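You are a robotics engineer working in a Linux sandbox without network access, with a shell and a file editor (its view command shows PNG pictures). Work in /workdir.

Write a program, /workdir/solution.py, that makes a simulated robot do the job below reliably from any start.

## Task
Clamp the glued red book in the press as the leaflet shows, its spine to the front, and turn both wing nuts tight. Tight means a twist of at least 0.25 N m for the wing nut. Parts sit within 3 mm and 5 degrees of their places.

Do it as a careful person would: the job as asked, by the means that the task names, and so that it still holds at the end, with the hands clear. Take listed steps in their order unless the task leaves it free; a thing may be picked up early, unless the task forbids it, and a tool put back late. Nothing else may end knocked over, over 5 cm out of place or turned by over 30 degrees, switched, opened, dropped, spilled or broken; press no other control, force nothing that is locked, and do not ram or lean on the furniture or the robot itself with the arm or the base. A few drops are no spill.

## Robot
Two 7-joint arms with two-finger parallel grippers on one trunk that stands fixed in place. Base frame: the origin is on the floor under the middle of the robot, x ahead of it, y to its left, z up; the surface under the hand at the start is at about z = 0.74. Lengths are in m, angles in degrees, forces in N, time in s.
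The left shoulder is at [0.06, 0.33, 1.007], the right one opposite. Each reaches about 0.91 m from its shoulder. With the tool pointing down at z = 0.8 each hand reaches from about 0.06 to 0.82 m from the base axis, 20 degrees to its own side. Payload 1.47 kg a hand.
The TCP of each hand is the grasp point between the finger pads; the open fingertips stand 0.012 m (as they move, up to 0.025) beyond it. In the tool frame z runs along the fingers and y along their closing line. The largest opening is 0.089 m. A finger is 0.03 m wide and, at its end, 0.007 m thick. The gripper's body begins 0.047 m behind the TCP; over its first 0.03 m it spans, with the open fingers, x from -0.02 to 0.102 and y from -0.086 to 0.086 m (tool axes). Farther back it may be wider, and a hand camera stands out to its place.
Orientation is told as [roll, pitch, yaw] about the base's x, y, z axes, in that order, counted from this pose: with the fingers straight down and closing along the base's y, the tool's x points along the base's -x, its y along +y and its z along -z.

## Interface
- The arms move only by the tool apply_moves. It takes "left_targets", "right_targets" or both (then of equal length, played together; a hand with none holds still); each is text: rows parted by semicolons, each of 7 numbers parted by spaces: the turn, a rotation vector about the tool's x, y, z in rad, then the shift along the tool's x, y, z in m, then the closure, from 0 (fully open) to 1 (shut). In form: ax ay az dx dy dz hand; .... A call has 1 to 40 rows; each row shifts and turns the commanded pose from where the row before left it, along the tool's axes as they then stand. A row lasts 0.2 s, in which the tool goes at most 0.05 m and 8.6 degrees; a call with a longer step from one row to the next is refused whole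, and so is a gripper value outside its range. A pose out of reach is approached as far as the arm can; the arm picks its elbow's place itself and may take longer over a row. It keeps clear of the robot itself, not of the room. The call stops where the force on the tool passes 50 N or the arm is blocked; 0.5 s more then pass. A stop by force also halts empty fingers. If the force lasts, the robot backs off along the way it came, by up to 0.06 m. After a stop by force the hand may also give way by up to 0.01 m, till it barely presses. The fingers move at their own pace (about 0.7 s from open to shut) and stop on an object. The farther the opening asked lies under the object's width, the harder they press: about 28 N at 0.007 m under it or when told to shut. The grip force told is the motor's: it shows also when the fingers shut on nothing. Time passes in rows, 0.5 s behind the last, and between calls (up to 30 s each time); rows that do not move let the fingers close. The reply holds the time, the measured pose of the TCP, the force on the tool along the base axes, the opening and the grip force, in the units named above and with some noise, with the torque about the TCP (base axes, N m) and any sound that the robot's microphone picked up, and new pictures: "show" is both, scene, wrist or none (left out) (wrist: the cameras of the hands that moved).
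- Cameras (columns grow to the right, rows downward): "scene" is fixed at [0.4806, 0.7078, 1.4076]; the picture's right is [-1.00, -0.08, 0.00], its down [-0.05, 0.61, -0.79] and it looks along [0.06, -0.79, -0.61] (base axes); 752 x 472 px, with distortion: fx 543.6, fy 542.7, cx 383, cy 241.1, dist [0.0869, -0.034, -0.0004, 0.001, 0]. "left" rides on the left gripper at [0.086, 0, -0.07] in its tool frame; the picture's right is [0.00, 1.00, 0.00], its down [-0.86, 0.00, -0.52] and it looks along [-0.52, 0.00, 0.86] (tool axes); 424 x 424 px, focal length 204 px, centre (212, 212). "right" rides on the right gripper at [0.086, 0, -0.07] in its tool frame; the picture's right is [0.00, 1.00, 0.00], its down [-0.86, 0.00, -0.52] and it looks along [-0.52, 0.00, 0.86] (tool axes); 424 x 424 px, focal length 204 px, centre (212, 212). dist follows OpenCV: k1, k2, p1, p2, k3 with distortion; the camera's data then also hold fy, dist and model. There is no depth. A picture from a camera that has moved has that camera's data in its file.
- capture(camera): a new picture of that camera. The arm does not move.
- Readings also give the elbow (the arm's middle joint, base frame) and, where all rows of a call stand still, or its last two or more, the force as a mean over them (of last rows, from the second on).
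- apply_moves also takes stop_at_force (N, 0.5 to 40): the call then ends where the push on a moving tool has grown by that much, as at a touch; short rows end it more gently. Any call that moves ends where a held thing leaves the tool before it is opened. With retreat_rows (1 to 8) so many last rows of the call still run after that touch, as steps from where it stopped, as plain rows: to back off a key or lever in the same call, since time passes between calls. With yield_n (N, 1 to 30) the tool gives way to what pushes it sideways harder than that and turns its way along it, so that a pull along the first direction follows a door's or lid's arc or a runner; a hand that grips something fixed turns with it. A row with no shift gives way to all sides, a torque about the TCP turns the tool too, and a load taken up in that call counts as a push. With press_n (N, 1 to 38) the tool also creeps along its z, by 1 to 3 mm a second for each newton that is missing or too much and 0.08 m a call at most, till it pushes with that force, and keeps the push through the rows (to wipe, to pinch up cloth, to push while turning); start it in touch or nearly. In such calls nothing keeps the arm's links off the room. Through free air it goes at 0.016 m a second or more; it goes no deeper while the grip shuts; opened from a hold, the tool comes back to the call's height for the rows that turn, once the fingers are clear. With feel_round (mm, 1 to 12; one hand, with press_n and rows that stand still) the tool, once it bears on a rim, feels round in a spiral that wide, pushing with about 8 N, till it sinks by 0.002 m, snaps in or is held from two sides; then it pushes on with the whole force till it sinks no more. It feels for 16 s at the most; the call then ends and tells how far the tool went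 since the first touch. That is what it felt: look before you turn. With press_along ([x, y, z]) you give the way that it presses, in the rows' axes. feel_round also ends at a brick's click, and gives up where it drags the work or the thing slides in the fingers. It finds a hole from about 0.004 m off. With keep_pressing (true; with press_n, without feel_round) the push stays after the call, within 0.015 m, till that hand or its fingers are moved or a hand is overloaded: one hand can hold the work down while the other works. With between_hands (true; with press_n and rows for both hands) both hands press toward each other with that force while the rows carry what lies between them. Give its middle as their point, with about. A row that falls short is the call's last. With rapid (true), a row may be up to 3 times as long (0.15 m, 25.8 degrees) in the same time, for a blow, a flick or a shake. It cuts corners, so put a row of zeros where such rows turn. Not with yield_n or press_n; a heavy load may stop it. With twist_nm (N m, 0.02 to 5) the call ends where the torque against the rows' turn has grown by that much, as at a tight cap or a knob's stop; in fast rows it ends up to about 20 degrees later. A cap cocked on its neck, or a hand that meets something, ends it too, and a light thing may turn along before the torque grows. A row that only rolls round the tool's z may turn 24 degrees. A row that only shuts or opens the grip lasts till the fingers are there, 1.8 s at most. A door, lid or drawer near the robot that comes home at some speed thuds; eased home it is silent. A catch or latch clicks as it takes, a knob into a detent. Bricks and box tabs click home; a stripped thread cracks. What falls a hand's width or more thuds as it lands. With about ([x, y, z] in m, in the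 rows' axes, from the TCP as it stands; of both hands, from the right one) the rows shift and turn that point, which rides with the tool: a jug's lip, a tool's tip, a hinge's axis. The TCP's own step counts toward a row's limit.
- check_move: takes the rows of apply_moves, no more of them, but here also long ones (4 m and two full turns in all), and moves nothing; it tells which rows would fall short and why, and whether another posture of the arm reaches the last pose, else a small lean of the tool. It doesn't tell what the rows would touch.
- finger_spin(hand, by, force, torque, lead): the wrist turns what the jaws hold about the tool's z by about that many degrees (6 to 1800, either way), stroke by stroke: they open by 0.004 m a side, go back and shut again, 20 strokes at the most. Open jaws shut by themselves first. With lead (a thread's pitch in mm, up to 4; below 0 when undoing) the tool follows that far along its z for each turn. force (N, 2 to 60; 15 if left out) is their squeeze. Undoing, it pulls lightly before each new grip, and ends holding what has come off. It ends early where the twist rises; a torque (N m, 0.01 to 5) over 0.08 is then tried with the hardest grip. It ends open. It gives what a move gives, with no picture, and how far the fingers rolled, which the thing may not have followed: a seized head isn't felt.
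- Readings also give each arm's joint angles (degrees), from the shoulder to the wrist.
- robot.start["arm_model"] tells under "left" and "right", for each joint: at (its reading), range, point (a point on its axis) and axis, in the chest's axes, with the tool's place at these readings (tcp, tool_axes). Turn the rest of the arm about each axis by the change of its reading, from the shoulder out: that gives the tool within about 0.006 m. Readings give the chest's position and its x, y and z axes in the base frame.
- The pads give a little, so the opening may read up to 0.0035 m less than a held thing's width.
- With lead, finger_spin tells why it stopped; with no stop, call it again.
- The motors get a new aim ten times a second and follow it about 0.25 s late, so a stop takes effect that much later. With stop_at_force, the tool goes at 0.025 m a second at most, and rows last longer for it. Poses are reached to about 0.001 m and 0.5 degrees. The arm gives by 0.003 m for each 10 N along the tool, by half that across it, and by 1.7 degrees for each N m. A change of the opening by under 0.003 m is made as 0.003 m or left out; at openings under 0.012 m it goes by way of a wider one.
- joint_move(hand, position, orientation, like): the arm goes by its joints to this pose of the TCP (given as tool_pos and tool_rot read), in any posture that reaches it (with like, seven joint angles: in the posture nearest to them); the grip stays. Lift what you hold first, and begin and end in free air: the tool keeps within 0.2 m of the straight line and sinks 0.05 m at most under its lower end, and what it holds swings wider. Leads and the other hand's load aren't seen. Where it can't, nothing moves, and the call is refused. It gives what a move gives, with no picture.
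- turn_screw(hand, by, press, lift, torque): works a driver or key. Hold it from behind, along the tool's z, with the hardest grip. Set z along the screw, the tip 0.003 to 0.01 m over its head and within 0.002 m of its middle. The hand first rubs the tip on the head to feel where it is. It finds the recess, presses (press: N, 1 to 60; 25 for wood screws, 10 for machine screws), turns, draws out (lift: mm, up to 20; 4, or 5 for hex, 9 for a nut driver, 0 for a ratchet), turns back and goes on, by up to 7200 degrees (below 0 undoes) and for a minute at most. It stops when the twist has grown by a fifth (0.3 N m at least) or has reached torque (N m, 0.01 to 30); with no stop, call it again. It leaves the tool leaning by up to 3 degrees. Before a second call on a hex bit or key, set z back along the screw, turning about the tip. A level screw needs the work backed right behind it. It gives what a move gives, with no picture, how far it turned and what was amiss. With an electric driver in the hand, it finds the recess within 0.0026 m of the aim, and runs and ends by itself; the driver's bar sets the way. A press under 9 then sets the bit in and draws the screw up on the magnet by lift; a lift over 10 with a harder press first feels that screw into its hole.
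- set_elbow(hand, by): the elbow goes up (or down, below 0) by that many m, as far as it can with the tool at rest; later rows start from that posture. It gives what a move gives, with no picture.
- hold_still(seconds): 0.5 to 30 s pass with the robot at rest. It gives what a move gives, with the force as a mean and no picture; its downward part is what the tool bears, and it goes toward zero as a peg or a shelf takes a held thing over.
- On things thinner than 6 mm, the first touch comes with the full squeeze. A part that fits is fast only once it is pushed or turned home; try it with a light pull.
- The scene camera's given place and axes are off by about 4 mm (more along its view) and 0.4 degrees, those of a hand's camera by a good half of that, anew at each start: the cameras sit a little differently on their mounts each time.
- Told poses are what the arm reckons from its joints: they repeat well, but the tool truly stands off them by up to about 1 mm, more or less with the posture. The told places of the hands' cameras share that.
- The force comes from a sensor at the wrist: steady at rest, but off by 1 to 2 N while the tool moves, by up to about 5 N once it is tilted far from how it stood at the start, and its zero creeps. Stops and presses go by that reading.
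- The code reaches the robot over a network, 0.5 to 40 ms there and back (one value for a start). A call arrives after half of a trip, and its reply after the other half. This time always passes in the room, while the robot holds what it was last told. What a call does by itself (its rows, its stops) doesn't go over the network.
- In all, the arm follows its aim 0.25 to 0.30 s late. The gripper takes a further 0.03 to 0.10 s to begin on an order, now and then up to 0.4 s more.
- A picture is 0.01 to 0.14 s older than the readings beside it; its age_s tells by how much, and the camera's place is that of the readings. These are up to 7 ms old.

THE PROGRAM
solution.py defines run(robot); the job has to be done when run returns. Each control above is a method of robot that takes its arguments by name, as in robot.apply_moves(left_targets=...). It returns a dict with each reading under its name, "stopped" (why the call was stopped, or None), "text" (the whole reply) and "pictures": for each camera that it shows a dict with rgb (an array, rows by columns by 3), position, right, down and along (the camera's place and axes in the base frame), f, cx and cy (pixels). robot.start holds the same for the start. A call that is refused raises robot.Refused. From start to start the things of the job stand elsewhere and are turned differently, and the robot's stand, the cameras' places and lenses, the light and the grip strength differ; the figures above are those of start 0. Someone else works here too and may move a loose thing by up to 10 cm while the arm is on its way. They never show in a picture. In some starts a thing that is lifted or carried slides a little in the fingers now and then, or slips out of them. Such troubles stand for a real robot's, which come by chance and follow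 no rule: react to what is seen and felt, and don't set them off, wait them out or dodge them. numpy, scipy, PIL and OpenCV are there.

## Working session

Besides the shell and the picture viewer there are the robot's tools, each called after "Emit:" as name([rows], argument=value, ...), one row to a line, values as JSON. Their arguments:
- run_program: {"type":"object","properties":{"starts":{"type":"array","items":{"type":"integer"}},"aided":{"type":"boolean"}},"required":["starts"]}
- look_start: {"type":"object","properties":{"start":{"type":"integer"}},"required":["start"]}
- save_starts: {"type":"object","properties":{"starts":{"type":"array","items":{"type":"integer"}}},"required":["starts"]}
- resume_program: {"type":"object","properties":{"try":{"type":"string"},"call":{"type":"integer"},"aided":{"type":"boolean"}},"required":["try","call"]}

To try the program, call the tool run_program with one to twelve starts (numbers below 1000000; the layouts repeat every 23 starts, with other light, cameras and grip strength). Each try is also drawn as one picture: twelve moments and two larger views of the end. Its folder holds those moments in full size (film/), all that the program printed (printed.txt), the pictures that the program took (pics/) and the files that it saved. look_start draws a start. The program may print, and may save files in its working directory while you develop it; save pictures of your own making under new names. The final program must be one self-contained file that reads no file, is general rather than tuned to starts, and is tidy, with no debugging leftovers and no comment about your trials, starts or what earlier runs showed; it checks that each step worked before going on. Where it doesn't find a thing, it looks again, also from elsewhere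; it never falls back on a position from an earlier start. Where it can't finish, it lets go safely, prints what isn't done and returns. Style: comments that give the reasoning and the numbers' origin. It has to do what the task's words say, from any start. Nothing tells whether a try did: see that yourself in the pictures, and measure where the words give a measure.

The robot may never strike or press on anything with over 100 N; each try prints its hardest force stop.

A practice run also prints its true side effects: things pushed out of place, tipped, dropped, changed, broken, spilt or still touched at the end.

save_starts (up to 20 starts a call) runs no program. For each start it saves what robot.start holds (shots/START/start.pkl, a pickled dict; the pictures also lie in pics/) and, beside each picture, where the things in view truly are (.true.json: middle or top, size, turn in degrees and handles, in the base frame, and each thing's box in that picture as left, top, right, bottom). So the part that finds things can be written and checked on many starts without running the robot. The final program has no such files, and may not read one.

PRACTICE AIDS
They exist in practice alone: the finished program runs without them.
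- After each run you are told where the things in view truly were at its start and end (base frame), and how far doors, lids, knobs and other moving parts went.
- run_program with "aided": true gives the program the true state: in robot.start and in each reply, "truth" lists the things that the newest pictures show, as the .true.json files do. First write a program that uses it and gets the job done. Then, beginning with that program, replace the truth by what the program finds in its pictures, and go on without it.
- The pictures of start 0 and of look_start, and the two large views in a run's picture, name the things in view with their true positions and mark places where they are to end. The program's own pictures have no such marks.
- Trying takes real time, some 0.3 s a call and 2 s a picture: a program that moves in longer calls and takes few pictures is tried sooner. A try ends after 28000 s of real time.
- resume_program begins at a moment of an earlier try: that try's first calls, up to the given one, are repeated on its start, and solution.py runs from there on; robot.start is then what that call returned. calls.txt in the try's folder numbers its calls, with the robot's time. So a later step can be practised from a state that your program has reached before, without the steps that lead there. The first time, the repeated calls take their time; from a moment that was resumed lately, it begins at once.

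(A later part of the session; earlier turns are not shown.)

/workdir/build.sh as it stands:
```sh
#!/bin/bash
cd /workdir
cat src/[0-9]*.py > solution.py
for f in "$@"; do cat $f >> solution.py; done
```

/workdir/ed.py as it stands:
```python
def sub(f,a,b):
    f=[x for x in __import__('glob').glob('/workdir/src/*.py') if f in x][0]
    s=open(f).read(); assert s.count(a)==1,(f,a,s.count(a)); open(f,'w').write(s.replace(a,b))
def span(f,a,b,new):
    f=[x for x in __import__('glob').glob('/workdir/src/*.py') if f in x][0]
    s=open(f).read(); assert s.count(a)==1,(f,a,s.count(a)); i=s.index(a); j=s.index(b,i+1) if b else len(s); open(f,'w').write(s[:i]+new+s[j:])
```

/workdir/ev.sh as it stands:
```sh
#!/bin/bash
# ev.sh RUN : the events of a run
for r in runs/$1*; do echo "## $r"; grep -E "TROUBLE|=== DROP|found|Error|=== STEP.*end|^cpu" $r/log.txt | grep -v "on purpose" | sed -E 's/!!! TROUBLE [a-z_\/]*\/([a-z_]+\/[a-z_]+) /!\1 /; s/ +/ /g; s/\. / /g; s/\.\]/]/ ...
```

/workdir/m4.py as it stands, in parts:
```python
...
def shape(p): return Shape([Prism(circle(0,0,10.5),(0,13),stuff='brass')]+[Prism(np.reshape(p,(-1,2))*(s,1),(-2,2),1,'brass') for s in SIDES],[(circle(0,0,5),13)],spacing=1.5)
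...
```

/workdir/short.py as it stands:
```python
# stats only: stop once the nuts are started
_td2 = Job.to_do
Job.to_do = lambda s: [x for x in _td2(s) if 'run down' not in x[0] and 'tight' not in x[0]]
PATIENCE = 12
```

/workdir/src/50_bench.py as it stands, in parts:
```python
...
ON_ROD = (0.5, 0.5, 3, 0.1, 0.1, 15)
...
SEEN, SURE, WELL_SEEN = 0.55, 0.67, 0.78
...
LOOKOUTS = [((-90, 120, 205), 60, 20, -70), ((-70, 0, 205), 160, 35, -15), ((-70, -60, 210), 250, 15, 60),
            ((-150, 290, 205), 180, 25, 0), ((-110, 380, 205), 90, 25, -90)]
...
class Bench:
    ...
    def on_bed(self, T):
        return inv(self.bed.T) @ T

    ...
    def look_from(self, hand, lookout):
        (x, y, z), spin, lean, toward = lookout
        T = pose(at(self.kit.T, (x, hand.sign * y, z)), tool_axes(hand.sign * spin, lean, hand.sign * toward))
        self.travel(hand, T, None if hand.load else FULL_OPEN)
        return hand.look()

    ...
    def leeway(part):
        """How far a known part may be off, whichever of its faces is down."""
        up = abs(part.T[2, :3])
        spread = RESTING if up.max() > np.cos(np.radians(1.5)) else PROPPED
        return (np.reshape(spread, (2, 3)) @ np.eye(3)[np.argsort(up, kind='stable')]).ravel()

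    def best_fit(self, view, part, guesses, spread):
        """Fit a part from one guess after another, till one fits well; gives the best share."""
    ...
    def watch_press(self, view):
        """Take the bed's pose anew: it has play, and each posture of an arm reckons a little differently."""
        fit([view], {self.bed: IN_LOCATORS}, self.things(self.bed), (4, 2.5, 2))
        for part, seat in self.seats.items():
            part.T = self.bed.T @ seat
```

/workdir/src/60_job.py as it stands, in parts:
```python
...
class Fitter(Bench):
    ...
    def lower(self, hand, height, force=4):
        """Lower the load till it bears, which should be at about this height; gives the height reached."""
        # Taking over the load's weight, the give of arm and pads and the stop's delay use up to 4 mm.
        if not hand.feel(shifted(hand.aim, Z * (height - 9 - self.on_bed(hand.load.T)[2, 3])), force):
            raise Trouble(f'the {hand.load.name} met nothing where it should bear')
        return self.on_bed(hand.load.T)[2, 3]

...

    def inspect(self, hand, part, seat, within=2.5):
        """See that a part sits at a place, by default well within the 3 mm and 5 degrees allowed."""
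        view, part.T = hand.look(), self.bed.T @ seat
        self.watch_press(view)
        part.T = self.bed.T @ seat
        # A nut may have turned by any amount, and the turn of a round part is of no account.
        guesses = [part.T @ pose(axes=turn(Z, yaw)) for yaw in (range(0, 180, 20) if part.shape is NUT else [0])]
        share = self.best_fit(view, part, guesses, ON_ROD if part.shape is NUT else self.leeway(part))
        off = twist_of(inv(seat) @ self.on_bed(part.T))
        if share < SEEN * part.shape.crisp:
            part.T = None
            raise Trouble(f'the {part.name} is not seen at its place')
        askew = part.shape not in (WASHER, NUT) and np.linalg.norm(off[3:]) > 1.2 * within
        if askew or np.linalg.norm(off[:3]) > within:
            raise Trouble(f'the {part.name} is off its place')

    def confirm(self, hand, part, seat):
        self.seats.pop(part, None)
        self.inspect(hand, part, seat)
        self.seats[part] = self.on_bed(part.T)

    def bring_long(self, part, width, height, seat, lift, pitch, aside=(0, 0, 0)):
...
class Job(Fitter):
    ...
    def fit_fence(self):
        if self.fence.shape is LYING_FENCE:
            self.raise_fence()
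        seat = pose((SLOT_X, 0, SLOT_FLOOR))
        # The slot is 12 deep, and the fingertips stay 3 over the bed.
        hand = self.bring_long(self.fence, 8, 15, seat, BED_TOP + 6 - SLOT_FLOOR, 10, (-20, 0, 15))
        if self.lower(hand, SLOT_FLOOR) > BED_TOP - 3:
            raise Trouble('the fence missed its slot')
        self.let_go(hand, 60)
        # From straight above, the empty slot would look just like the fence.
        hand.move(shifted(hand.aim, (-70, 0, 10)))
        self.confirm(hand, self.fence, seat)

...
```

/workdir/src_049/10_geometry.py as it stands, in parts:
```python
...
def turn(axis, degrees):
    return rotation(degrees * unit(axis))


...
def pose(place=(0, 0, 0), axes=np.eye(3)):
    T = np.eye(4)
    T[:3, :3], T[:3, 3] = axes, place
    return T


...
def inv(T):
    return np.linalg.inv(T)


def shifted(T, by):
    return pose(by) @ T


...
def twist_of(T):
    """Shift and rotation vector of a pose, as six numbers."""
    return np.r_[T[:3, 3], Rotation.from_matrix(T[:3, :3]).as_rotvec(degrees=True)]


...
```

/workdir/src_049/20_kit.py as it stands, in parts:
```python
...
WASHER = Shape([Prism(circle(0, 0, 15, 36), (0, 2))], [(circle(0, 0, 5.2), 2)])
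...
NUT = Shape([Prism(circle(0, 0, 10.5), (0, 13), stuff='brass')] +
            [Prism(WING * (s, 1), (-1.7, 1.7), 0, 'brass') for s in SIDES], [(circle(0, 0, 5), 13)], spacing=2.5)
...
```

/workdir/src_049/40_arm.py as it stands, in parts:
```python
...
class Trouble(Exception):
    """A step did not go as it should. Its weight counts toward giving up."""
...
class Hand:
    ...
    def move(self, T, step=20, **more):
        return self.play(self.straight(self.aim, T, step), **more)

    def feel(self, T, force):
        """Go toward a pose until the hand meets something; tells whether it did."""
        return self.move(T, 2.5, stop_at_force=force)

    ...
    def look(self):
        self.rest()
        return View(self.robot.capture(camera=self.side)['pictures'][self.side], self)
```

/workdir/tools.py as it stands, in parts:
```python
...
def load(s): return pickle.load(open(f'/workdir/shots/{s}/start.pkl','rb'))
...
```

```bash
cd /workdir; ./ev.sh 050; sed -n '/STEP 3[0-9] fence/,$p' runs/050_start330/log.txt | cut -c1-170 | head -60
```

```text
## runs/050_start324
cpu 22.822265006
## runs/050_start325
!play/arrive the wing nut slipped out of the fingers
 found wing nut up [-120 -286 12] tilt 0/0 
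cpu 23.621018102
## runs/050_start326
cpu 23.726798332999998
## runs/050_start327
!fit_fence/lower the fence met nothing where it should bear
cpu 25.675996876
## runs/050_start328
cpu 24.08172505
## runs/050_start329
!bring_long/take the fingers met something beside the cross bar
 found cross bar up [ -16 -307 11] tilt 0/0 
 found wing nut up [-176 -396 13] tilt 0/0 
 found wing nut up [-156 -248 13] tilt 0/0 
 found washer up [ -57 -320 9] tilt 0/0 
 found washer up [ -57 -220 9] tilt 0/0 
cpu 30.624396855
## runs/050_start330
!confirm/inspect the fence is not seen at its place
 found book up [ 41 270 53] tilt 0/0 
 found pressing board up [-73 298 13] tilt 0/0 
 found fence up [81 -1 26] tilt 24/24 
!take/any_grip the fence lies where the hand cannot take it
 found book up [ 41 270 52] tilt 0/0 
 found fence up [81 -2 19] tilt 7/7 
!take/any_grip the fence lies where the hand cannot take it
cpu 45.970275697000005
## runs/050_start331
cpu 23.77339341
## runs/050_start332
cpu 26.406950723
## runs/050_start333
!play/arrive the wing nut slipped out of the fingers
 found wing nut up [-147 -299 12] tilt 0/0 
 found wing nut fallen [-105 -220 12] tilt 0/124 
!play/arrive the wing nut slipped out of the fingers
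 found wing nut fallen [-108 -267 11] tilt 0/90 
!bring_round/take the wing nut lay awkwardly and is set down anew
!play/arrive the wing nut slipped out of the fingers
 found wing nut fallen [-118 -216 11] tilt 0/90 
!bring_round/take the wing nut lay awkwardly and is set down anew
 found wing nut up [-144 -194 13] tilt 0/0 
!bring_round/take the wing nut lay awkwardly and is set down anew
!play/arrive the wing nut slipped out of the fingers
 found wing nut up [-136 -282 13] tilt 0/0 
cpu 49.099546057000005
=== STEP 36 fence in its slot
 37    69s ong/take/travel/cross/swing/made/by_joints l [-142.6  215.8  202.5] w89.0 F[1.7 0.6 0.6] Tz-0.04 q[ 36 -27 -39 152 -40  24  32]
 38    70s nce/bring_long/take/travel/cross/move/play l [-142.6  216.   105.3] w32.0 F[1.4 0.7 0.6] Tz-0.04 q[ 29  -5 -38 155 -50  -2  42]
    fit@40 e/stayed/follow/share_of fence share 0.93 moved [ 0.5 -0.1 -0.  -0.   0.  -0. ] onbed [-134.9  215.5   -0.2   -0.1   -0.    91.4] 
 41    75s work/fit_fence/bring_long/take/move/play   l [-142.1  216.1   45.8] w32.0 F[1.6 0.9 0.5] Tz-0.05 q[ -21   12   12  137 -137   -2  130]
    fit@43 e/stayed/follow/share_of fence share 0.94 moved [ 0.  -0.2 -0.   0.   0.  -0. ] onbed [-134.7  215.5   -0.2   -0.1   -0.    91.4] 
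 44    77s work/fit_fence/bring_long/take/grip/play   l [-142.3  216.1   45.8] w8.0 F[1.6 0.7 0.4] Tz-0.04 q[ -21   12   12  137 -137   -2  130]
 45    80s fence/bring_long/present/travel/cross/play l [-142.5  215.9  237.8] w8.0 F[1.6 0.6 0.2] Tz-0.06 q[ 18 -27 -18 150 -19  27  16]
 46    83s /present/travel/cross/swing/made/by_joints l [ 32.6   8.  236.4] w8.0 F[ 0.   2.3 -0.2] Tz-0.01 q[  6  29   5  80  29  68 -90]
 47    85s /bring_long/present/travel/cross/move/play l [ 32.3   8.6 112.4] w8.0 F[-0.5  2.2  0. ] Tz0.03 q[  7  36   4  88  34  54 -99]
    fit@49 t/watch_load/watch_press bed share 0.83 moved [ 0.3 -0.2  0.  -0.  -0.  -0.2] onbed [ 0.  0.  0.  0. -0.  0.] 
    fit@49 _long/present/watch_load fence share 0.82 moved [ 0.4  0.5 -0.2 -0.6  0.1  0.2] onbed [32.4  0.7 66.5 -0.6  0.1  0.4] 
 50    87s ork/fit_fence/bring_long/present/move/play l [ 52.5   6.9 113.4] w8.0 F[-0.2  2.   0.1] Tz0.03 q[  7  40   4  82  32  57 -98]
 51    89s it_fence/bring_long/present/feel/move/play l [52.2  7.2 98.1] w8.0 F[-0.2  2.1 -0.2] Tz0.01 q[  7  42   4  82  32  56 -99]
 52    91s k/fit_fence/bring_long/present/settle/play l [52.   6.9 97.7] w8.0 F[ 0.   2.2 -0.2] Tz-0.01 q[  7  42   4  82  32  55 -99]
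 53    93s work/fit_fence/lower/feel/move/play        l [52.4  7.  80.3] w8.0 F[-0.3  2.1  0.6] Tz0.05 q[   7   43    5   82   33   54 -100] stopped in row 10 (left hand)
 54    94s work/fit_fence/let_go/grip/play            l [52.3  7.  80.2] w19.8 F[ 0.   2.1 -0.2] Tz0.01 q[   7   43    5   82   33   54 -100]
 55    96s work/fit_fence/let_go/move/play            l [ 52.2   6.6 139.8] w19.8 F[-0.1  1.8 -0.1] Tz0.00 q[  6  38   5  80  31  60 -96]
 56    97s work/fit_fence/move/play                   l [-18.2   7.1 149.6] w19.8 F[-0.2  2.4  0.1] Tz0.01 q[  6  24   6 101  34  53 -99]
    fit@58 firm/inspect/watch_press bed share 0.92 moved [-0.2  0.3 -0.   0.  -0.   0.1] onbed [ 0.  0.  0. -0.  0.  0.] 
    fit@58 it_fence/confirm/inspect fence share 0.48 moved [ 1.4 -0.3  0.  -0.  -0.  -1.5] onbed [54.  -0.3 34.  -0.  -0.  -1.5] 
!!! TROUBLE work/fit_fence/confirm/inspect the fence is not seen at its place
 60   100s work/back_off/grip/play                    l [-18.1   7.1 149.5] w32.0 F[-0.1  2.1  0.1] Tz0.01 q[  6  24   6 101  34  53 -99]
 61   102s work/back_off/move/play                    l [-18.3  21.3 176.2] w32.0 F[-0.2  1.8 -0.1] Tz0.01 q[  5  22   6 100  33  57 -98]
=== STEP 61 fence in its slot
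 62   103s sing/find/find/look_from/travel/cross/play l [-18.2  21.9 212.9] w32.0 F[-0.4  2.  -0.2] Tz0.03 q[  5  20   6  97  31  62 -95]
 63   105s ook_from/travel/cross/swing/made/by_joints l [-150.8  291.7  212.1] w32.0 F[1.3 0.3 0.4] Tz-0.02 q[-20 -22   9 149  16  29 -24]
 64   106s find/find/look_from/travel/cross/move/play l [-150.8  290.9  206.6] w88.3 F[1.5 0.4 0.6] Tz-0.02 q[-20 -21   9 149  17  28 -24]
 67   110s ook_from/travel/cross/swing/made/by_joints l [-110.4  381.2  206.1] w88.3 F[ 0.2  1.6 -0.1] Tz-0.02 q[ -30   14    0  102   22   78 -127]
 70   114s ook_from/travel/cross/swing/made/by_joints l [-40.3 301.1 212. ] w88.3 F[1.7 0.9 0.7] Tz-0.09 q[-15  -1   4 130  25  24 -41]
 73   123s ook_from/travel/cross/swing/made/by_joints l [-189.7   91.7  207.6] w88.3 F[0.9 1.  0.3] Tz-0.08 q[ -8 -29  25 152  33  34 -38]
 76   128s ook_from/travel/cross/swing/made/by_joints l [-150.3  430.8  206.7] w88.3 F[1.5 0.  0.5] Tz0.02 q[-40 -12  12 141  13  26 -17]
 79   133s ook_from/travel/cross/swing/made/by_joints l [-90.3 121.6 211. ] w88.3 F[0.3 1.3 0. ] Tz-0.05 q[  -2    0    6  122   23   52 -129]
 80   134s find/find/look_from/travel/cross/move/play l [-90.3 121.6 206.7] w88.3 F[0.4 1.1 0.2] Tz-0.04 q[  -2    0    6  122   24   52 -130]
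    found book up [ 41. 270.  53.] tilt 0/0 
    found pressing board up [-73. 298.  13.] tilt 0/0 
    found fence up [81. -1. 26.] tilt 24/24 
=== STEP 82 fence in its slot
!!! TROUBLE work/fit_fence/bring_long/take/take/any_grip the fence lies where the hand cannot take it
 84   142s work/back_off/grip/play                    l [-90.2 121.7 206.9] w88.3 F[0.3 1.3 0.2] Tz-0.04 q[  -2    0    6  122   24   52 -130]
 85   144s work/back_off/move/play                    l [-93.6 131.5 235.9] w88.3 F[0.  1.2 0.2] Tz-0.03 q[  -3   -2    5  120   23   56 -129]
=== STEP 85 fence in its slot
 86   147s ook_from/travel/cross/swing/made/by_joints l [-150.4  291.8  210.9] w88.3 F[1.4 0.1 0.1] Tz-0.01 q[-29 -22  18 148  23  30 -28]
 87   147s find/find/look_from/travel/cross/move/play l [-150.6  291.8  206.5] w88.3 F[1.4 0.1 0.6] Tz-0.01 q[-29 -22  18 148  23  29 -28]
 90   151s ook_from/travel/cross/swing/made/by_joints l [-110.1  382.1  206.5] w88.3 F[-0.2  1.6 -0.1] Tz0.00 q[ -34   14    5  102   21   78 -126]
 93   154s ook_from/travel/cross/swing/made/by_joints l [-40.7 301.6 211.5] w88.3 F[1.4 0.9 0.4] Tz-0.08 q[-19  -1   8 130  25  24 -40]
 96   163s ook_from/travel/cross/swing/made/by_joints l [-190.6   91.3  206.7] w88.3 F[1.  0.8 0.5] Tz-0.08 q[ -8 -29  24 152  33  34 -38]
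 99   167s ook_from/travel/cross/swing/made/by_joints l [-150.5  432.6  207.4] w88.3 F[ 1.3 -0.2  0.8] Tz0.05 q[-40 -12  12 141  13  27 -18]
102   171s ook_from/travel/cross/swing/made/by_joints l [-90.4 121.1 211.9] w88.3 F[0.1 1.4 0.4] Tz-0.03 q[   1    0    4  122   23   52 -129]
103   172s find/find/look_from/travel/cross/move/play l [-90.4 121.  206.5] w88.3 F[ 0.   1.4 -0.1] Tz-0.03 q[   1    0    4  122   23   51 -129]
    found book up [ 41. 270.  52.] tilt 0/0 
    found pressing board up [-73. 298.  13.] tilt 0/0 
    found fence up [81. -2. 19.] tilt 7/7 
=== STEP 105 fence in its slot
!!! TROUBLE work/fit_fence/bring_long/take/take/any_grip the fence lies where the hand cannot take it
107   180s work/back_off/grip/play                    l [-90.3 121.1 206.7] w88.3 F[ 0.2  1.3 -0.1] Tz-0.02 q[   1    0    4  122   23   51 -129]
108   182s work/back_off/move/play                    l [-93.8 131.5 235.2] w88.3 F[0.  0.8 0.2] Tz-0.02 q[   0   -2    3  120   22   56 -128]
109   184s leave/park/cross/swing/made/by_joints      l [-256.2  335.7  280.1] w88.3 F[0.  0.1 0. ] Tz-0.01 q[ -18  -27   -2  132   -1   74 -110]
=== STEP 109 fence in its slot
cpu 45.970275697000005
```

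```bash
cd /workdir && grep -h "fit_fence/confirm/inspect fence\|it_fence/confirm/inspect fence" runs/04[2-9]*/log.txt runs/050*/log.txt | sed -E 's/.*share ([0-9.]+) moved (\[[^]]*\]).*/\1 \2/'; for p in book "pressing board" "cross bar" washer "wing nut"; do echo "$p: $(grep -h "inspect $p share" runs/04[27]*/log.txt runs/050*/log.txt | sed -E 's/.*share ([0-9.]+) .*/\1/' | sort -n | head -8 | tr '\n' ' ')"; done; python3 - <<'EOF'
import cv2,numpy as np,glob
a=cv2.imread('runs/050_start330/o058.jpg'); 
caps=[int(l.split()[0]) for l in open('runs/050_start330/calls.txt') if 'capture' in l]
f=[x for x in sorted(glob.glob('runs/050_start330/pics/*.png')) if '/000_' not in x][caps.index(58)]
b=cv2.resize(cv2.imread(f)[::-1,::-1].copy(),None,fx=2,fy=2,interpolation=cv2.INTER_CUBIC)
cv2.imwrite('v/a.jpg',np.hstack([a,b]))
EOF
```

```text
0.90 [-0.  -1.3 -0.  -0.   0.  -0.2]
0.82 [-0.   0.9 -0.  -0.   0.   0.3]
0.92 [ 0.3 -0.2 -0.  -0.   0.  -0.3]
0.91 [ 0.2 -0.1  0.  -0.   0.   0.2]
0.91 [-0.2  0.4 -0.  -0.   0.   0.4]
0.58 [ 1.6 -1.1  0.  -0.   0.  -2.1]
0.89 [ 0.   0.3 -0.  -0.   0.  -0. ]
0.91 [ 0.   0.4 -0.  -0.   0.  -0.1]
0.87 [ 0.5  0.1  0.  -0.   0.   0. ]
0.66 [-0.1  0.2 -0.  -0.   0.  -0.1]
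0.83 [-0.4  0.5 -0.  -0.   0.   0.1]
0.91 [ 0.1 -0.3 -0.  -0.   0.  -0.2]
0.48 [ 1.4 -0.3  0.  -0.  -0.  -1.5]
0.77 [ 0.5  0.1  0.  -0.  -0.   0.2]
0.57 [ 1.6 -0.1  0.  -0.  -0.  -1.7]
0.86 [ 0.7 -0.2 -0.  -0.   0.   0. ]
book: 0.54 0.58 0.58 0.58 0.61 0.61 0.63 0.63 
pressing board: 0.77 0.77 0.84 0.88 0.89 0.90 0.91 0.91 
cross bar: 0.85 0.91 0.91 0.92 0.92 0.94 0.94 0.94 
washer: 0.85 0.86 0.87 0.87 0.88 0.88 0.88 0.88 
wing nut: 0.74 0.82 0.84 0.84 0.85 0.86 0.86 0.86 
```

View /workdir/v/a.jpg

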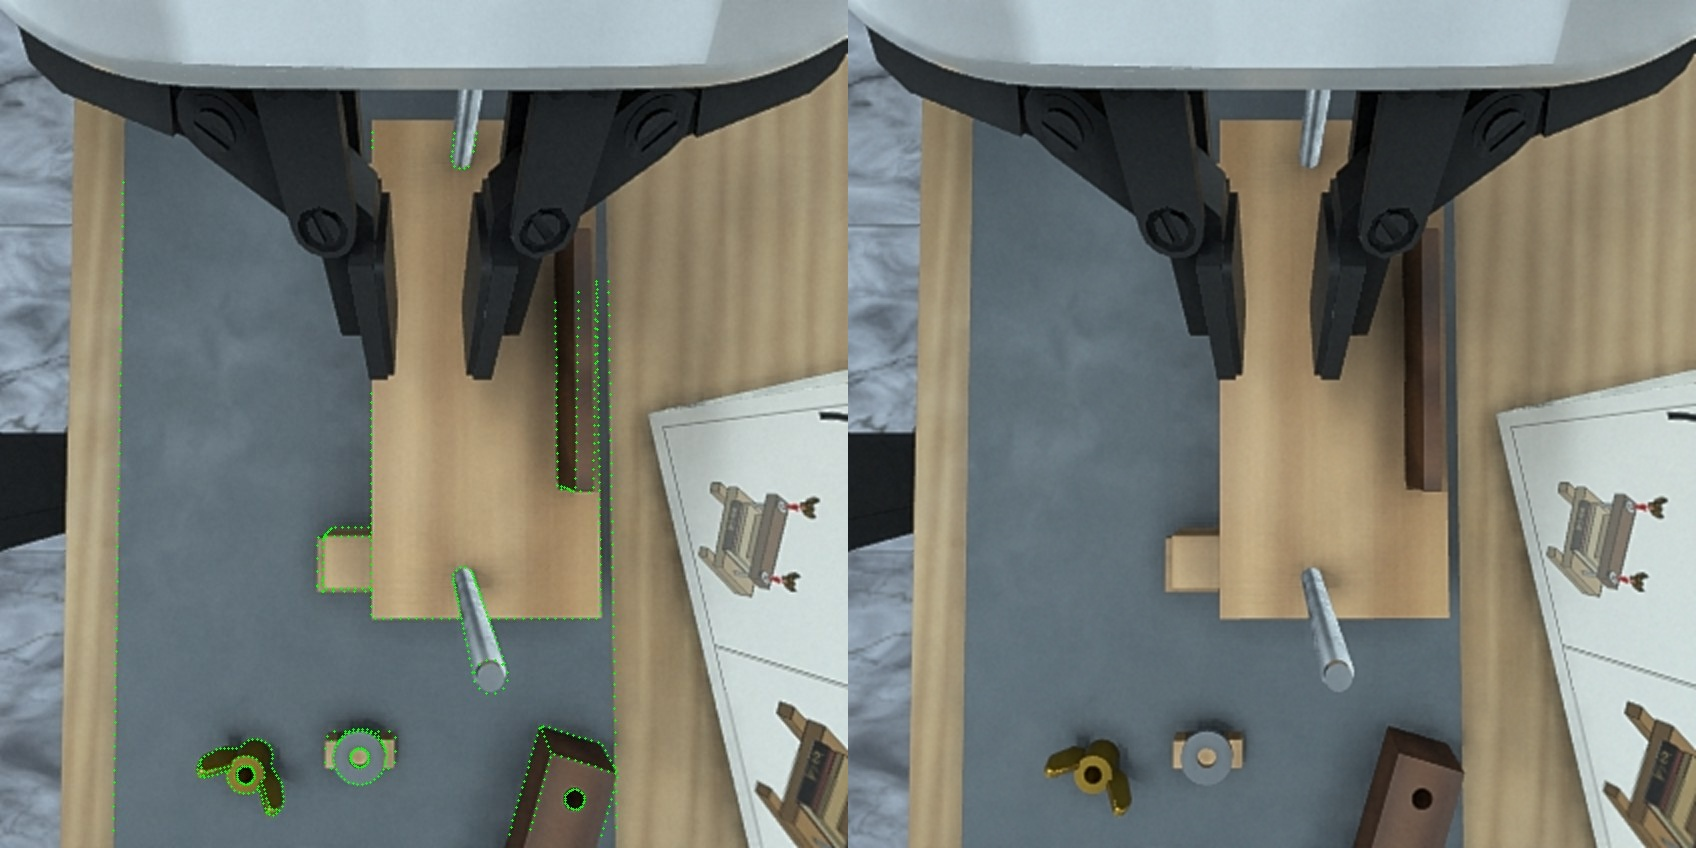

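```bash
cd /workdir && grep -B13 -A22 "met nothing" runs/050_start327/log.txt | cut -c1-150 | sed -E 's/ q\[.*//' ; echo; grep -B8 "met something" runs/050_start329/log.txt | cut -c1-170| sed -E 's/ q\[[^]]*\]//'
```

```text
 61   102s work/fit_fence/raise_fence/grip/play       l [-70.6  -5.1  68.9] w8.0 F[ 0.3 -0.3  0.1] Tz0.02
 62   105s fence/bring_long/present/travel/cross/play l [-70.6  -4.2 235.3] w8.0 F[ 0.3 -0.3 -0.2] Tz0.03
 63   108s /present/travel/cross/swing/made/by_joints l [ 33.9  -4.6 235.4] w8.0 F[-0.3  0.7 -0.2] Tz0.02
 64   110s /bring_long/present/travel/cross/move/play l [ 33.8  -4.1 121. ] w8.0 F[ 0.   0.1 -0.1] Tz0.00
    fit@66 t/watch_load/watch_press bed share 0.76 moved [-0.2 -0.   0.1 -0.  -0.  -0.1] onbed [ 0.  0.  0.  0. -0. -0.] 
    fit@66 _long/present/watch_load fence share 0.61 moved [ 0.9 -0.1 -7.8  0.   0.3 -0.3] onbed [33.9  0.5 59.8 -0.   0.2 -0.3] 
 67   112s ork/fit_fence/bring_long/present/move/play l [ 31.7  -4.1 127.5] w8.0 F[ 0.2  0.5 -0.8] Tz-0.01
    fit@69 t/watch_load/watch_press bed share 0.80 moved [-0.  -0.1  0.  -0.  -0.   0.1] onbed [ 0. -0.  0. -0. -0.  0.] 
    fit@69 _long/present/watch_load fence share 0.86 moved [ 0.1 -0.1  0.2 -0.   0.1 -0.1] onbed [32.3  0.1 67.9 -0.   0.2 -0.4] 
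 70   114s ork/fit_fence/bring_long/present/move/play l [ 51.6  -4.5 127.9] w8.0 F[-0.1  0.  -0.4] Tz0.01
 71   116s it_fence/bring_long/present/feel/move/play l [ 52.5  -4.5 112.9] w8.0 F[-0.2  0.1 -0.3] Tz0.01
 72   117s k/fit_fence/bring_long/present/settle/play l [ 52.4  -4.3 113. ] w8.0 F[-0.3  0.3  0. ] Tz0.02
 73   120s work/fit_fence/lower/feel/move/play        l [53.  -4.6 88.6] w8.0 F[-0.2  0.6  2.7] Tz-0.05
!!! TROUBLE work/fit_fence/lower the fence met nothing where it should bear
 75   123s work/back_off/move/play                    l [ 51.9  -4.6 116.9] w8.0 F[-0.1  0.2 -0.2] Tz0.00
 76   125s work/put_down/carry_low/travel/cross/play  l [ 52.1  -5.  239.2] w8.0 F[-0.1 -0.2 -0.2] Tz0.01
 77   127s arry_low/travel/cross/swing/made/by_joints l [-135.8   16.3  242.2] w8.0 F[0.2 0.2 0.1] Tz-0.01
 78   129s /put_down/carry_low/travel/cross/move/play l [-135.5   16.2   90.9] w8.0 F[ 0.5  0.4 -0.2] Tz-0.03
 79   132s work/put_down/feel/move/play               l [-135.7   16.2   58.9] w8.0 F[ 0.  -0.2 -0.2] Tz0.00
 80   134s work/put_down/let_go/grip/play             l [-135.7   16.2   58.9] w20.0 F[ 0.  -0.3  0. ] Tz0.01
 81   135s work/put_down/let_go/move/play             l [-135.9   16.6  103.1] w20.0 F[-0.1  0.1 -0.1] Tz0.01
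=== STEP 81 fence in its slot
 82   137s it_fence/bring_long/take/travel/cross/play l [-136.2   16.7  211.4] w20.0 F[ 0.3 -0.1 -0.1] Tz-0.02
 83   138s ong/take/travel/cross/swing/made/by_joints l [-134.    26.6  211.8] w20.0 F[ 0.   0.1 -0.1] Tz0.00
 84   139s nce/bring_long/take/travel/cross/move/play l [-133.7   26.3  105.3] w32.0 F[-0.1 -0.2 -0.1] Tz0.01
    fit@86 e/stayed/follow/share_of fence share 0.94 moved [-0.6  0.2 -0.   0.  -0.   0.1] onbed [-135.6   21.    -0.1   -0.1   -0.    -0.5] 
 87   143s work/fit_fence/bring_long/take/move/play   l [-133.9   26.3   45.1] w32.0 F[0.1 0.3 0.3] Tz-0.01
    fit@89 e/stayed/follow/share_of fence share 0.87 moved [-0.   0.4 -0.   0.   0.  -0. ] onbed [-135.6   21.4   -0.1   -0.1   -0.    -0.5] 
 90   146s work/fit_fence/bring_long/take/settle/play l [-134.    26.2   45.5] w32.0 F[-0.2 -0.4  0.2] Tz0.01
 91   148s work/fit_fence/bring_long/take/settle/play l [-134.3   27.2   45.5] w32.0 F[ 0.2 -0.1 -0.1] Tz-0.01
 92   149s work/fit_fence/bring_long/take/grip/play   l [-134.4   27.1   45.4] w8.0 F[ 0.1 -0.2 -0.2] Tz0.00
 93   152s fence/bring_long/present/travel/cross/play l [-134.4   28.   227.4] w8.0 F[ 0.1  0.2 -0.2] Tz0.00
 94   154s /present/travel/cross/swing/made/by_joints l [ 33.4   5.5 226.1] w8.0 F[-0.1 -0.2  0.1] Tz0.01
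 95   156s /bring_long/present/travel/cross/move/play l [ 32.7   5.4 112.2] w8.0 F[-0.1 -0.1  0.5] Tz0.01
    fit@97 t/watch_load/watch_press bed share 0.76 moved [ 0.  -0.   0.  -0.  -0.  -0.1] onbed [ 0.  0.  0. -0.  0.  0.] 
    fit@97 _long/present/watch_load fence share 0.84 moved [ 0.9 -0.3 -1.5  0.3  0.4 -0. ] onbed [32.9 -0.4 65.3  0.4  0.3  0. ] 

    fit@115 ay_board/confirm/inspect pressing board share 0.93 moved [ 0.4 -0.6 -0.3 -0.   0.  -0.1] onbed [ 0.9 -0.6 69.7 -0.   0.  -0.1] 
=== STEP 115 cross bar on the rods
116   182s bar/bring_long/take/travel/park/cross/play l [  2.5   7.4 207.8] w48.3 F[-0.2  0.5 -0.4] Tz0.02
117   184s ake/travel/park/cross/swing/made/by_joints l [-352.8  334.9  277.3] w48.3 F[-0.1 -0.3  0. ] Tz0.00
118   186s ong/take/travel/cross/swing/made/by_joints r [  30.6 -325.9  199.8] w88.9 F[ 0.9 -0.3 -1.2] Tz0.11
119   188s bar/bring_long/take/travel/cross/move/play r [  30.3 -326.9   90.9] w61.9 F[ 1.  -0.6 -1. ] Tz0.11
    fit@121 e/stayed/follow/share_of cross bar share 0.96 moved [-0.6  0.1 -0.1 -0.  -0.  -0.1] onbed [  29.9 -279.9   -0.4   -0.    -0.    -0. ] 
122   192s work/fit_bar/bring_long/take/move/play     r [  29.8 -326.7   46.4] w61.9 F[ 1.  -0.4 -0.1] Tz0.11 stopped in row 12 (right hand
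!!! TROUBLE work/fit_bar/bring_long/take the fingers met something beside the cross bar
```

```bash
cd /workdir && grep -B4 -E "slipped out|awkwardly" runs/050_start333/log.txt | cut -c1-250 | sed -E 's/ q\[[^]]*\]//; s/ +/ /g' | cut -c1-175
```

```text
181 275s work/start_nut/bring_round/take/move/play r [-139.9 -224.5 30.5] w44.4 F[-0.3 -0.1 0.6] Tz-0.06
 fit@183 e/stayed/follow/share_of wing nut share 0.88 moved [-0. 0.2 0. -0. 0. 0.5] onbed [-140.4 -220.4 -0.4 -0. -0. -0. ] 
184 277s work/start_nut/bring_round/take/grip/play r [-139.9 -224.6 30.7] w20.8 F[ 0.1 -0.1 0.7] Tz-0.04
185 280s _nut/bring_round/present/travel/cross/play r [-130.1 -225. 213.2] w0.0 F[-0.2 0.1 0.3] Tz-0.06 heard: thud stopped in row 11 (right hand): the held thing left the too
!!! TROUBLE work/start_nut/bring_round/present/travel/cross/play/arrive the wing nut slipped out of the fingers
--
203 311s work/start_nut/bring_round/take/move/play r [-150.1 -295.3 30.5] w45.2 F[-0.1 0.2 0.4] Tz0.00
 fit@205 e/stayed/follow/share_of wing nut share 0.94 moved [ 0.4 -0.3 0. 0. 0. -0.2] onbed [-148. -299.1 -0.3 0. -0. -144.5] 
206 314s work/start_nut/bring_round/take/grip/play r [-150.2 -295.1 30.5] w21.2 F[0. 0.4 0.3] Tz-0.02
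207 316s _nut/bring_round/present/travel/cross/play r [-131.7 -295.2 215. ] w0.0 F[0.2 0.1 0.3] Tz-0.02 heard: thud stopped in row 11 (right hand): the held thing left the too
!!! TROUBLE work/start_nut/bring_round/present/travel/cross/play/arrive the wing nut slipped out of the fingers
--
253 386s /start_nut/bring_round/take/take/grip/play r [ -85.6 -219.8 30.1] w28.1 F[0. 0. 0.8] Tz-0.01
254 387s t_nut/bring_round/take/take/feel/move/play r [ -85.4 -220. 28.8] w28.1 F[-0.2 -0.2 1.3] Tz0.00 stopped in row 3 (right hand): the force on the tool changed by as much
255 387s /start_nut/bring_round/take/take/move/play r [ -85.4 -220. 28.8] w28.1 F[-0.7 -0.4 2.9] Tz0.00
256 389s /start_nut/bring_round/take/take/grip/play r [ -84.5 -219.8 30.2] w15.9 F[1.6 0.1 4.4] Tz-0.02
!!! TROUBLE work/start_nut/bring_round/take the wing nut lay awkwardly and is set down anew
258 390s work/back_off/move/play r [ -85.4 -220. 39. ] w0.0 F[ 0.5 -0.1 0.6] Tz-0.03 stopped in row 3 (right hand): the held thing left the tool; the commanded pose is now the
!!! TROUBLE work/back_off/move/play/arrive the wing nut slipped out of the fingers
--
 fit@273 e/stayed/follow/share_of wing nut share 0.83 moved [ 0. -0.1 -0. 0. 0. -0.9] onbed [-118.2 -216.5 -0.3 -0. -0. -3.3] 
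274 420s /start_nut/bring_round/take/take/move/play r [-111.8 -221.7 33.6] w52.8 F[ 0.2 -0.3 0.2] Tz-0.01
 fit@276 e/stayed/follow/share_of wing nut share 0.85 moved [ 0.8 0. -0. -0. 0. -0.1] onbed [-117.4 -216.5 -0.4 -0. -0. -3.4] 
277 422s /start_nut/bring_round/take/take/grip/play r [-111.8 -221.8 33.8] w34.4 F[ 0.2 -0.4 0.3] Tz-0.01
!!! TROUBLE work/start_nut/bring_round/take the wing nut lay awkwardly and is set down anew
--
325 488s /start_nut/bring_round/take/take/grip/play r [-106.4 -260.4 23.5] w58.0 F[ 0.3 -0.5 0.4] Tz-0.02
326 489s t_nut/bring_round/take/take/feel/move/play r [-106.2 -260.5 21.2] w58.0 F[-0.4 -0.6 1.4] Tz-0.02 stopped in row 3 (right hand): the force on the tool changed by as mu
327 490s /start_nut/bring_round/take/take/move/play r [-106.1 -260.4 21.1] w58.0 F[-0.5 -0.7 2.7] Tz-0.03
328 491s /start_nut/bring_round/take/take/grip/play r [-105.2 -260.3 22.7] w50.8 F[-3.2 -1.3 8.9] Tz-0.03
!!! TROUBLE work/start_nut/bring_round/take the wing nut lay awkwardly and is set down anew
330 494s work/back_off/move/play r [-106.9 -260.2 50.2] w50.8 F[ 0.2 -0.6 -0.3] Tz-0.02
331 498s work/put_down/carry_low/play r [-135.8 -268.1 58.4] w0.0 F[ 0.5 -0.5 -0.1] Tz0.03 stopped in row 16 (right hand): the held thing left the tool; the commanded pose is 
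!!! TROUBLE work/put_down/carry_low/play/arrive the wing nut slipped out of the fingers
```

```bash
cd /workdir && python3 - <<'EOF'
from ed import *
span('60_', '    def inspect(self, hand, part, seat, within=2.5):', '    def confirm(', '''    def inspect(self, hand, part, seat, within=2.5):
        """See that a part sits at a place, by default well within the 3 mm and 5 degrees allowed.

        From any one side its edges may happen to run together with others, so in doubt it is seen from two more.
        """
        # A nut may have turned by any amount, and the turn of a round part is of no account.
        yaws = range(0, 180, 20) if part.shape is NUT else [0]
        for lookout in (None, *LOOKOUTS[:2]):
            view, part.T = self.look_from(hand, lookout) if lookout else hand.look(), self.bed.T @ seat
            self.watch_press(view)
            guesses = [self.bed.T @ seat @ pose(axes=turn(Z, yaw)) for yaw in yaws]
            share = self.best_fit(view, part, guesses, ON_ROD if part.shape is NUT else self.leeway(part))
            off = twist_of(inv(seat) @ self.on_bed(part.T))
            square = part.shape in (WASHER, NUT) or np.linalg.norm(off[3:]) < 1.2 * within
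            if share > SEEN * part.shape.crisp and square and np.linalg.norm(off[:3]) < within:
                return
        if share < SURE * part.shape.crisp:
            part.T = None
        raise Trouble(f'the {part.name} is not seen at its place')

''')
sub('60_', '''        # From straight above, the empty slot would look just like the fence.
        hand.move(shifted(hand.aim, (-70, 0, 10)))''', '''        # From straight above, the empty slot would look just like the fence. From this far in front, the fence
        # shows its face, and hides the rear edges of bed and mat.
        hand.move(shifted(hand.aim, (-130, 0, 10)))''')
sub('60_', '''        # Taking over the load's weight, the give of arm and pads and the stop's delay use up to 4 mm.
        if not hand.feel(shifted(hand.aim, Z * (height - 9 - self.on_bed(hand.load.T)[2, 3])), force):''',
'''        # The give of arm and pads and the stop's delay use up to 4 mm, and seen from above, a load's height may be
        # misjudged by twice that.
        if not hand.feel(shifted(hand.aim, Z * (height - 15 - self.on_bed(hand.load.T)[2, 3])), force):''')
EOF
grep -n "inspect\|confirm" src/*.py | cut -c1-140; grep -h "watch_load fence share" runs/04[27]*/log.txt runs/050*/log.txt | sed -E 's/.*share ([0-9.]+) moved (\[[^]]*\]).*/\1 \2/' | sort | head -8; grep -h "watch_load" runs/04[27]*/log.txt runs/050*/log.txt | grep -v "watch_press" | sed -E 's/.*watch_load ([a-z ]+) share ([0-9.]+) .*/\2 \1/' | sort | head -12 | tr '\n' ';'; grep -h "share_of" runs/04[27]*/log.txt runs/050*/log.txt | sed -E 's/.*share_of ([a-z ]+) share ([0-9.]+) .*/\2 \1/' | sort | head -24 | tr '\n' ';'
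```

```text
src/60_job.py:249:    def inspect(self, hand, part, seat, within=2.5):
src/60_job.py:269:    def confirm(self, hand, part, seat):
src/60_job.py:271:        self.inspect(hand, part, seat)
src/60_job.py:344:        self.inspect(hand, fence, jutting)
src/60_job.py:369:        self.confirm(hand, self.fence, seat)
src/60_job.py:421:            self.inspect(hand, book, seat, 8)
src/60_job.py:424:                return self.confirm(hand, book, seat)
src/60_job.py:435:        self.confirm(hand, self.board, seat)
src/60_job.py:443:        self.confirm(hand, self.bar, seat)
src/60_job.py:456:        self.confirm(hand, washer, shifted(over, Z * (BAR_TOP - over[2, 3])))
src/60_job.py:470:        self.confirm(hand, nut, shifted(over, Z * (NUT_CAUGHT - over[2, 3])))
src/60_job.py:495:        self.confirm(hand, nut, self.seats[nut])
0.61 [ 0.9 -0.1 -7.8  0.   0.3 -0.3]
0.79 [ 0.  -0.5  2.4  0.3  0.   0.2]
0.80 [ 0.4  0.5 -0.9 -0.5  0.2 -0.1]
0.82 [ 0.4  0.5 -0.2 -0.6  0.1  0.2]
0.84 [ 0.8 -0.1 -0.  -0.   0.3  0. ]
0.84 [ 0.9 -0.3 -1.5  0.3  0.4 -0. ]
0.85 [-0.5 -0.4 -0.9  0.3 -0.2 -0. ]
0.86 [ 0.1 -0.1  0.2 -0.   0.1 -0.1]
0.56 wing nut;0.61 fence;0.62 wing nut;0.68 washer;0.70 washer;0.75 book;0.75 washer;0.78 book;0.78 wing nut;0.79 fence;0.80 fence;0.80 washer;0.00 wing nut;0.00 wing nut;0.07 wing nut;0.12 wing nut;0.14 pressing board;0.16 pressing board;0.74 fence;0.75 cross bar;0.76 fence;0.77 washer;0.77 washer;0.77 wing nut;0.79 fence;0.79 wing nut;0.80 book;0.80 book;0.80 cross bar;0.80 wing nut;0.80 wing nut;0.81 cross bar;0.82 book;0.82 fence;0.82 fence;0.82 washer;
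```

```bash
cd /workdir; cp -r src src_051; ./build.sh dbg.py short.py
```

```text
(no output)
```

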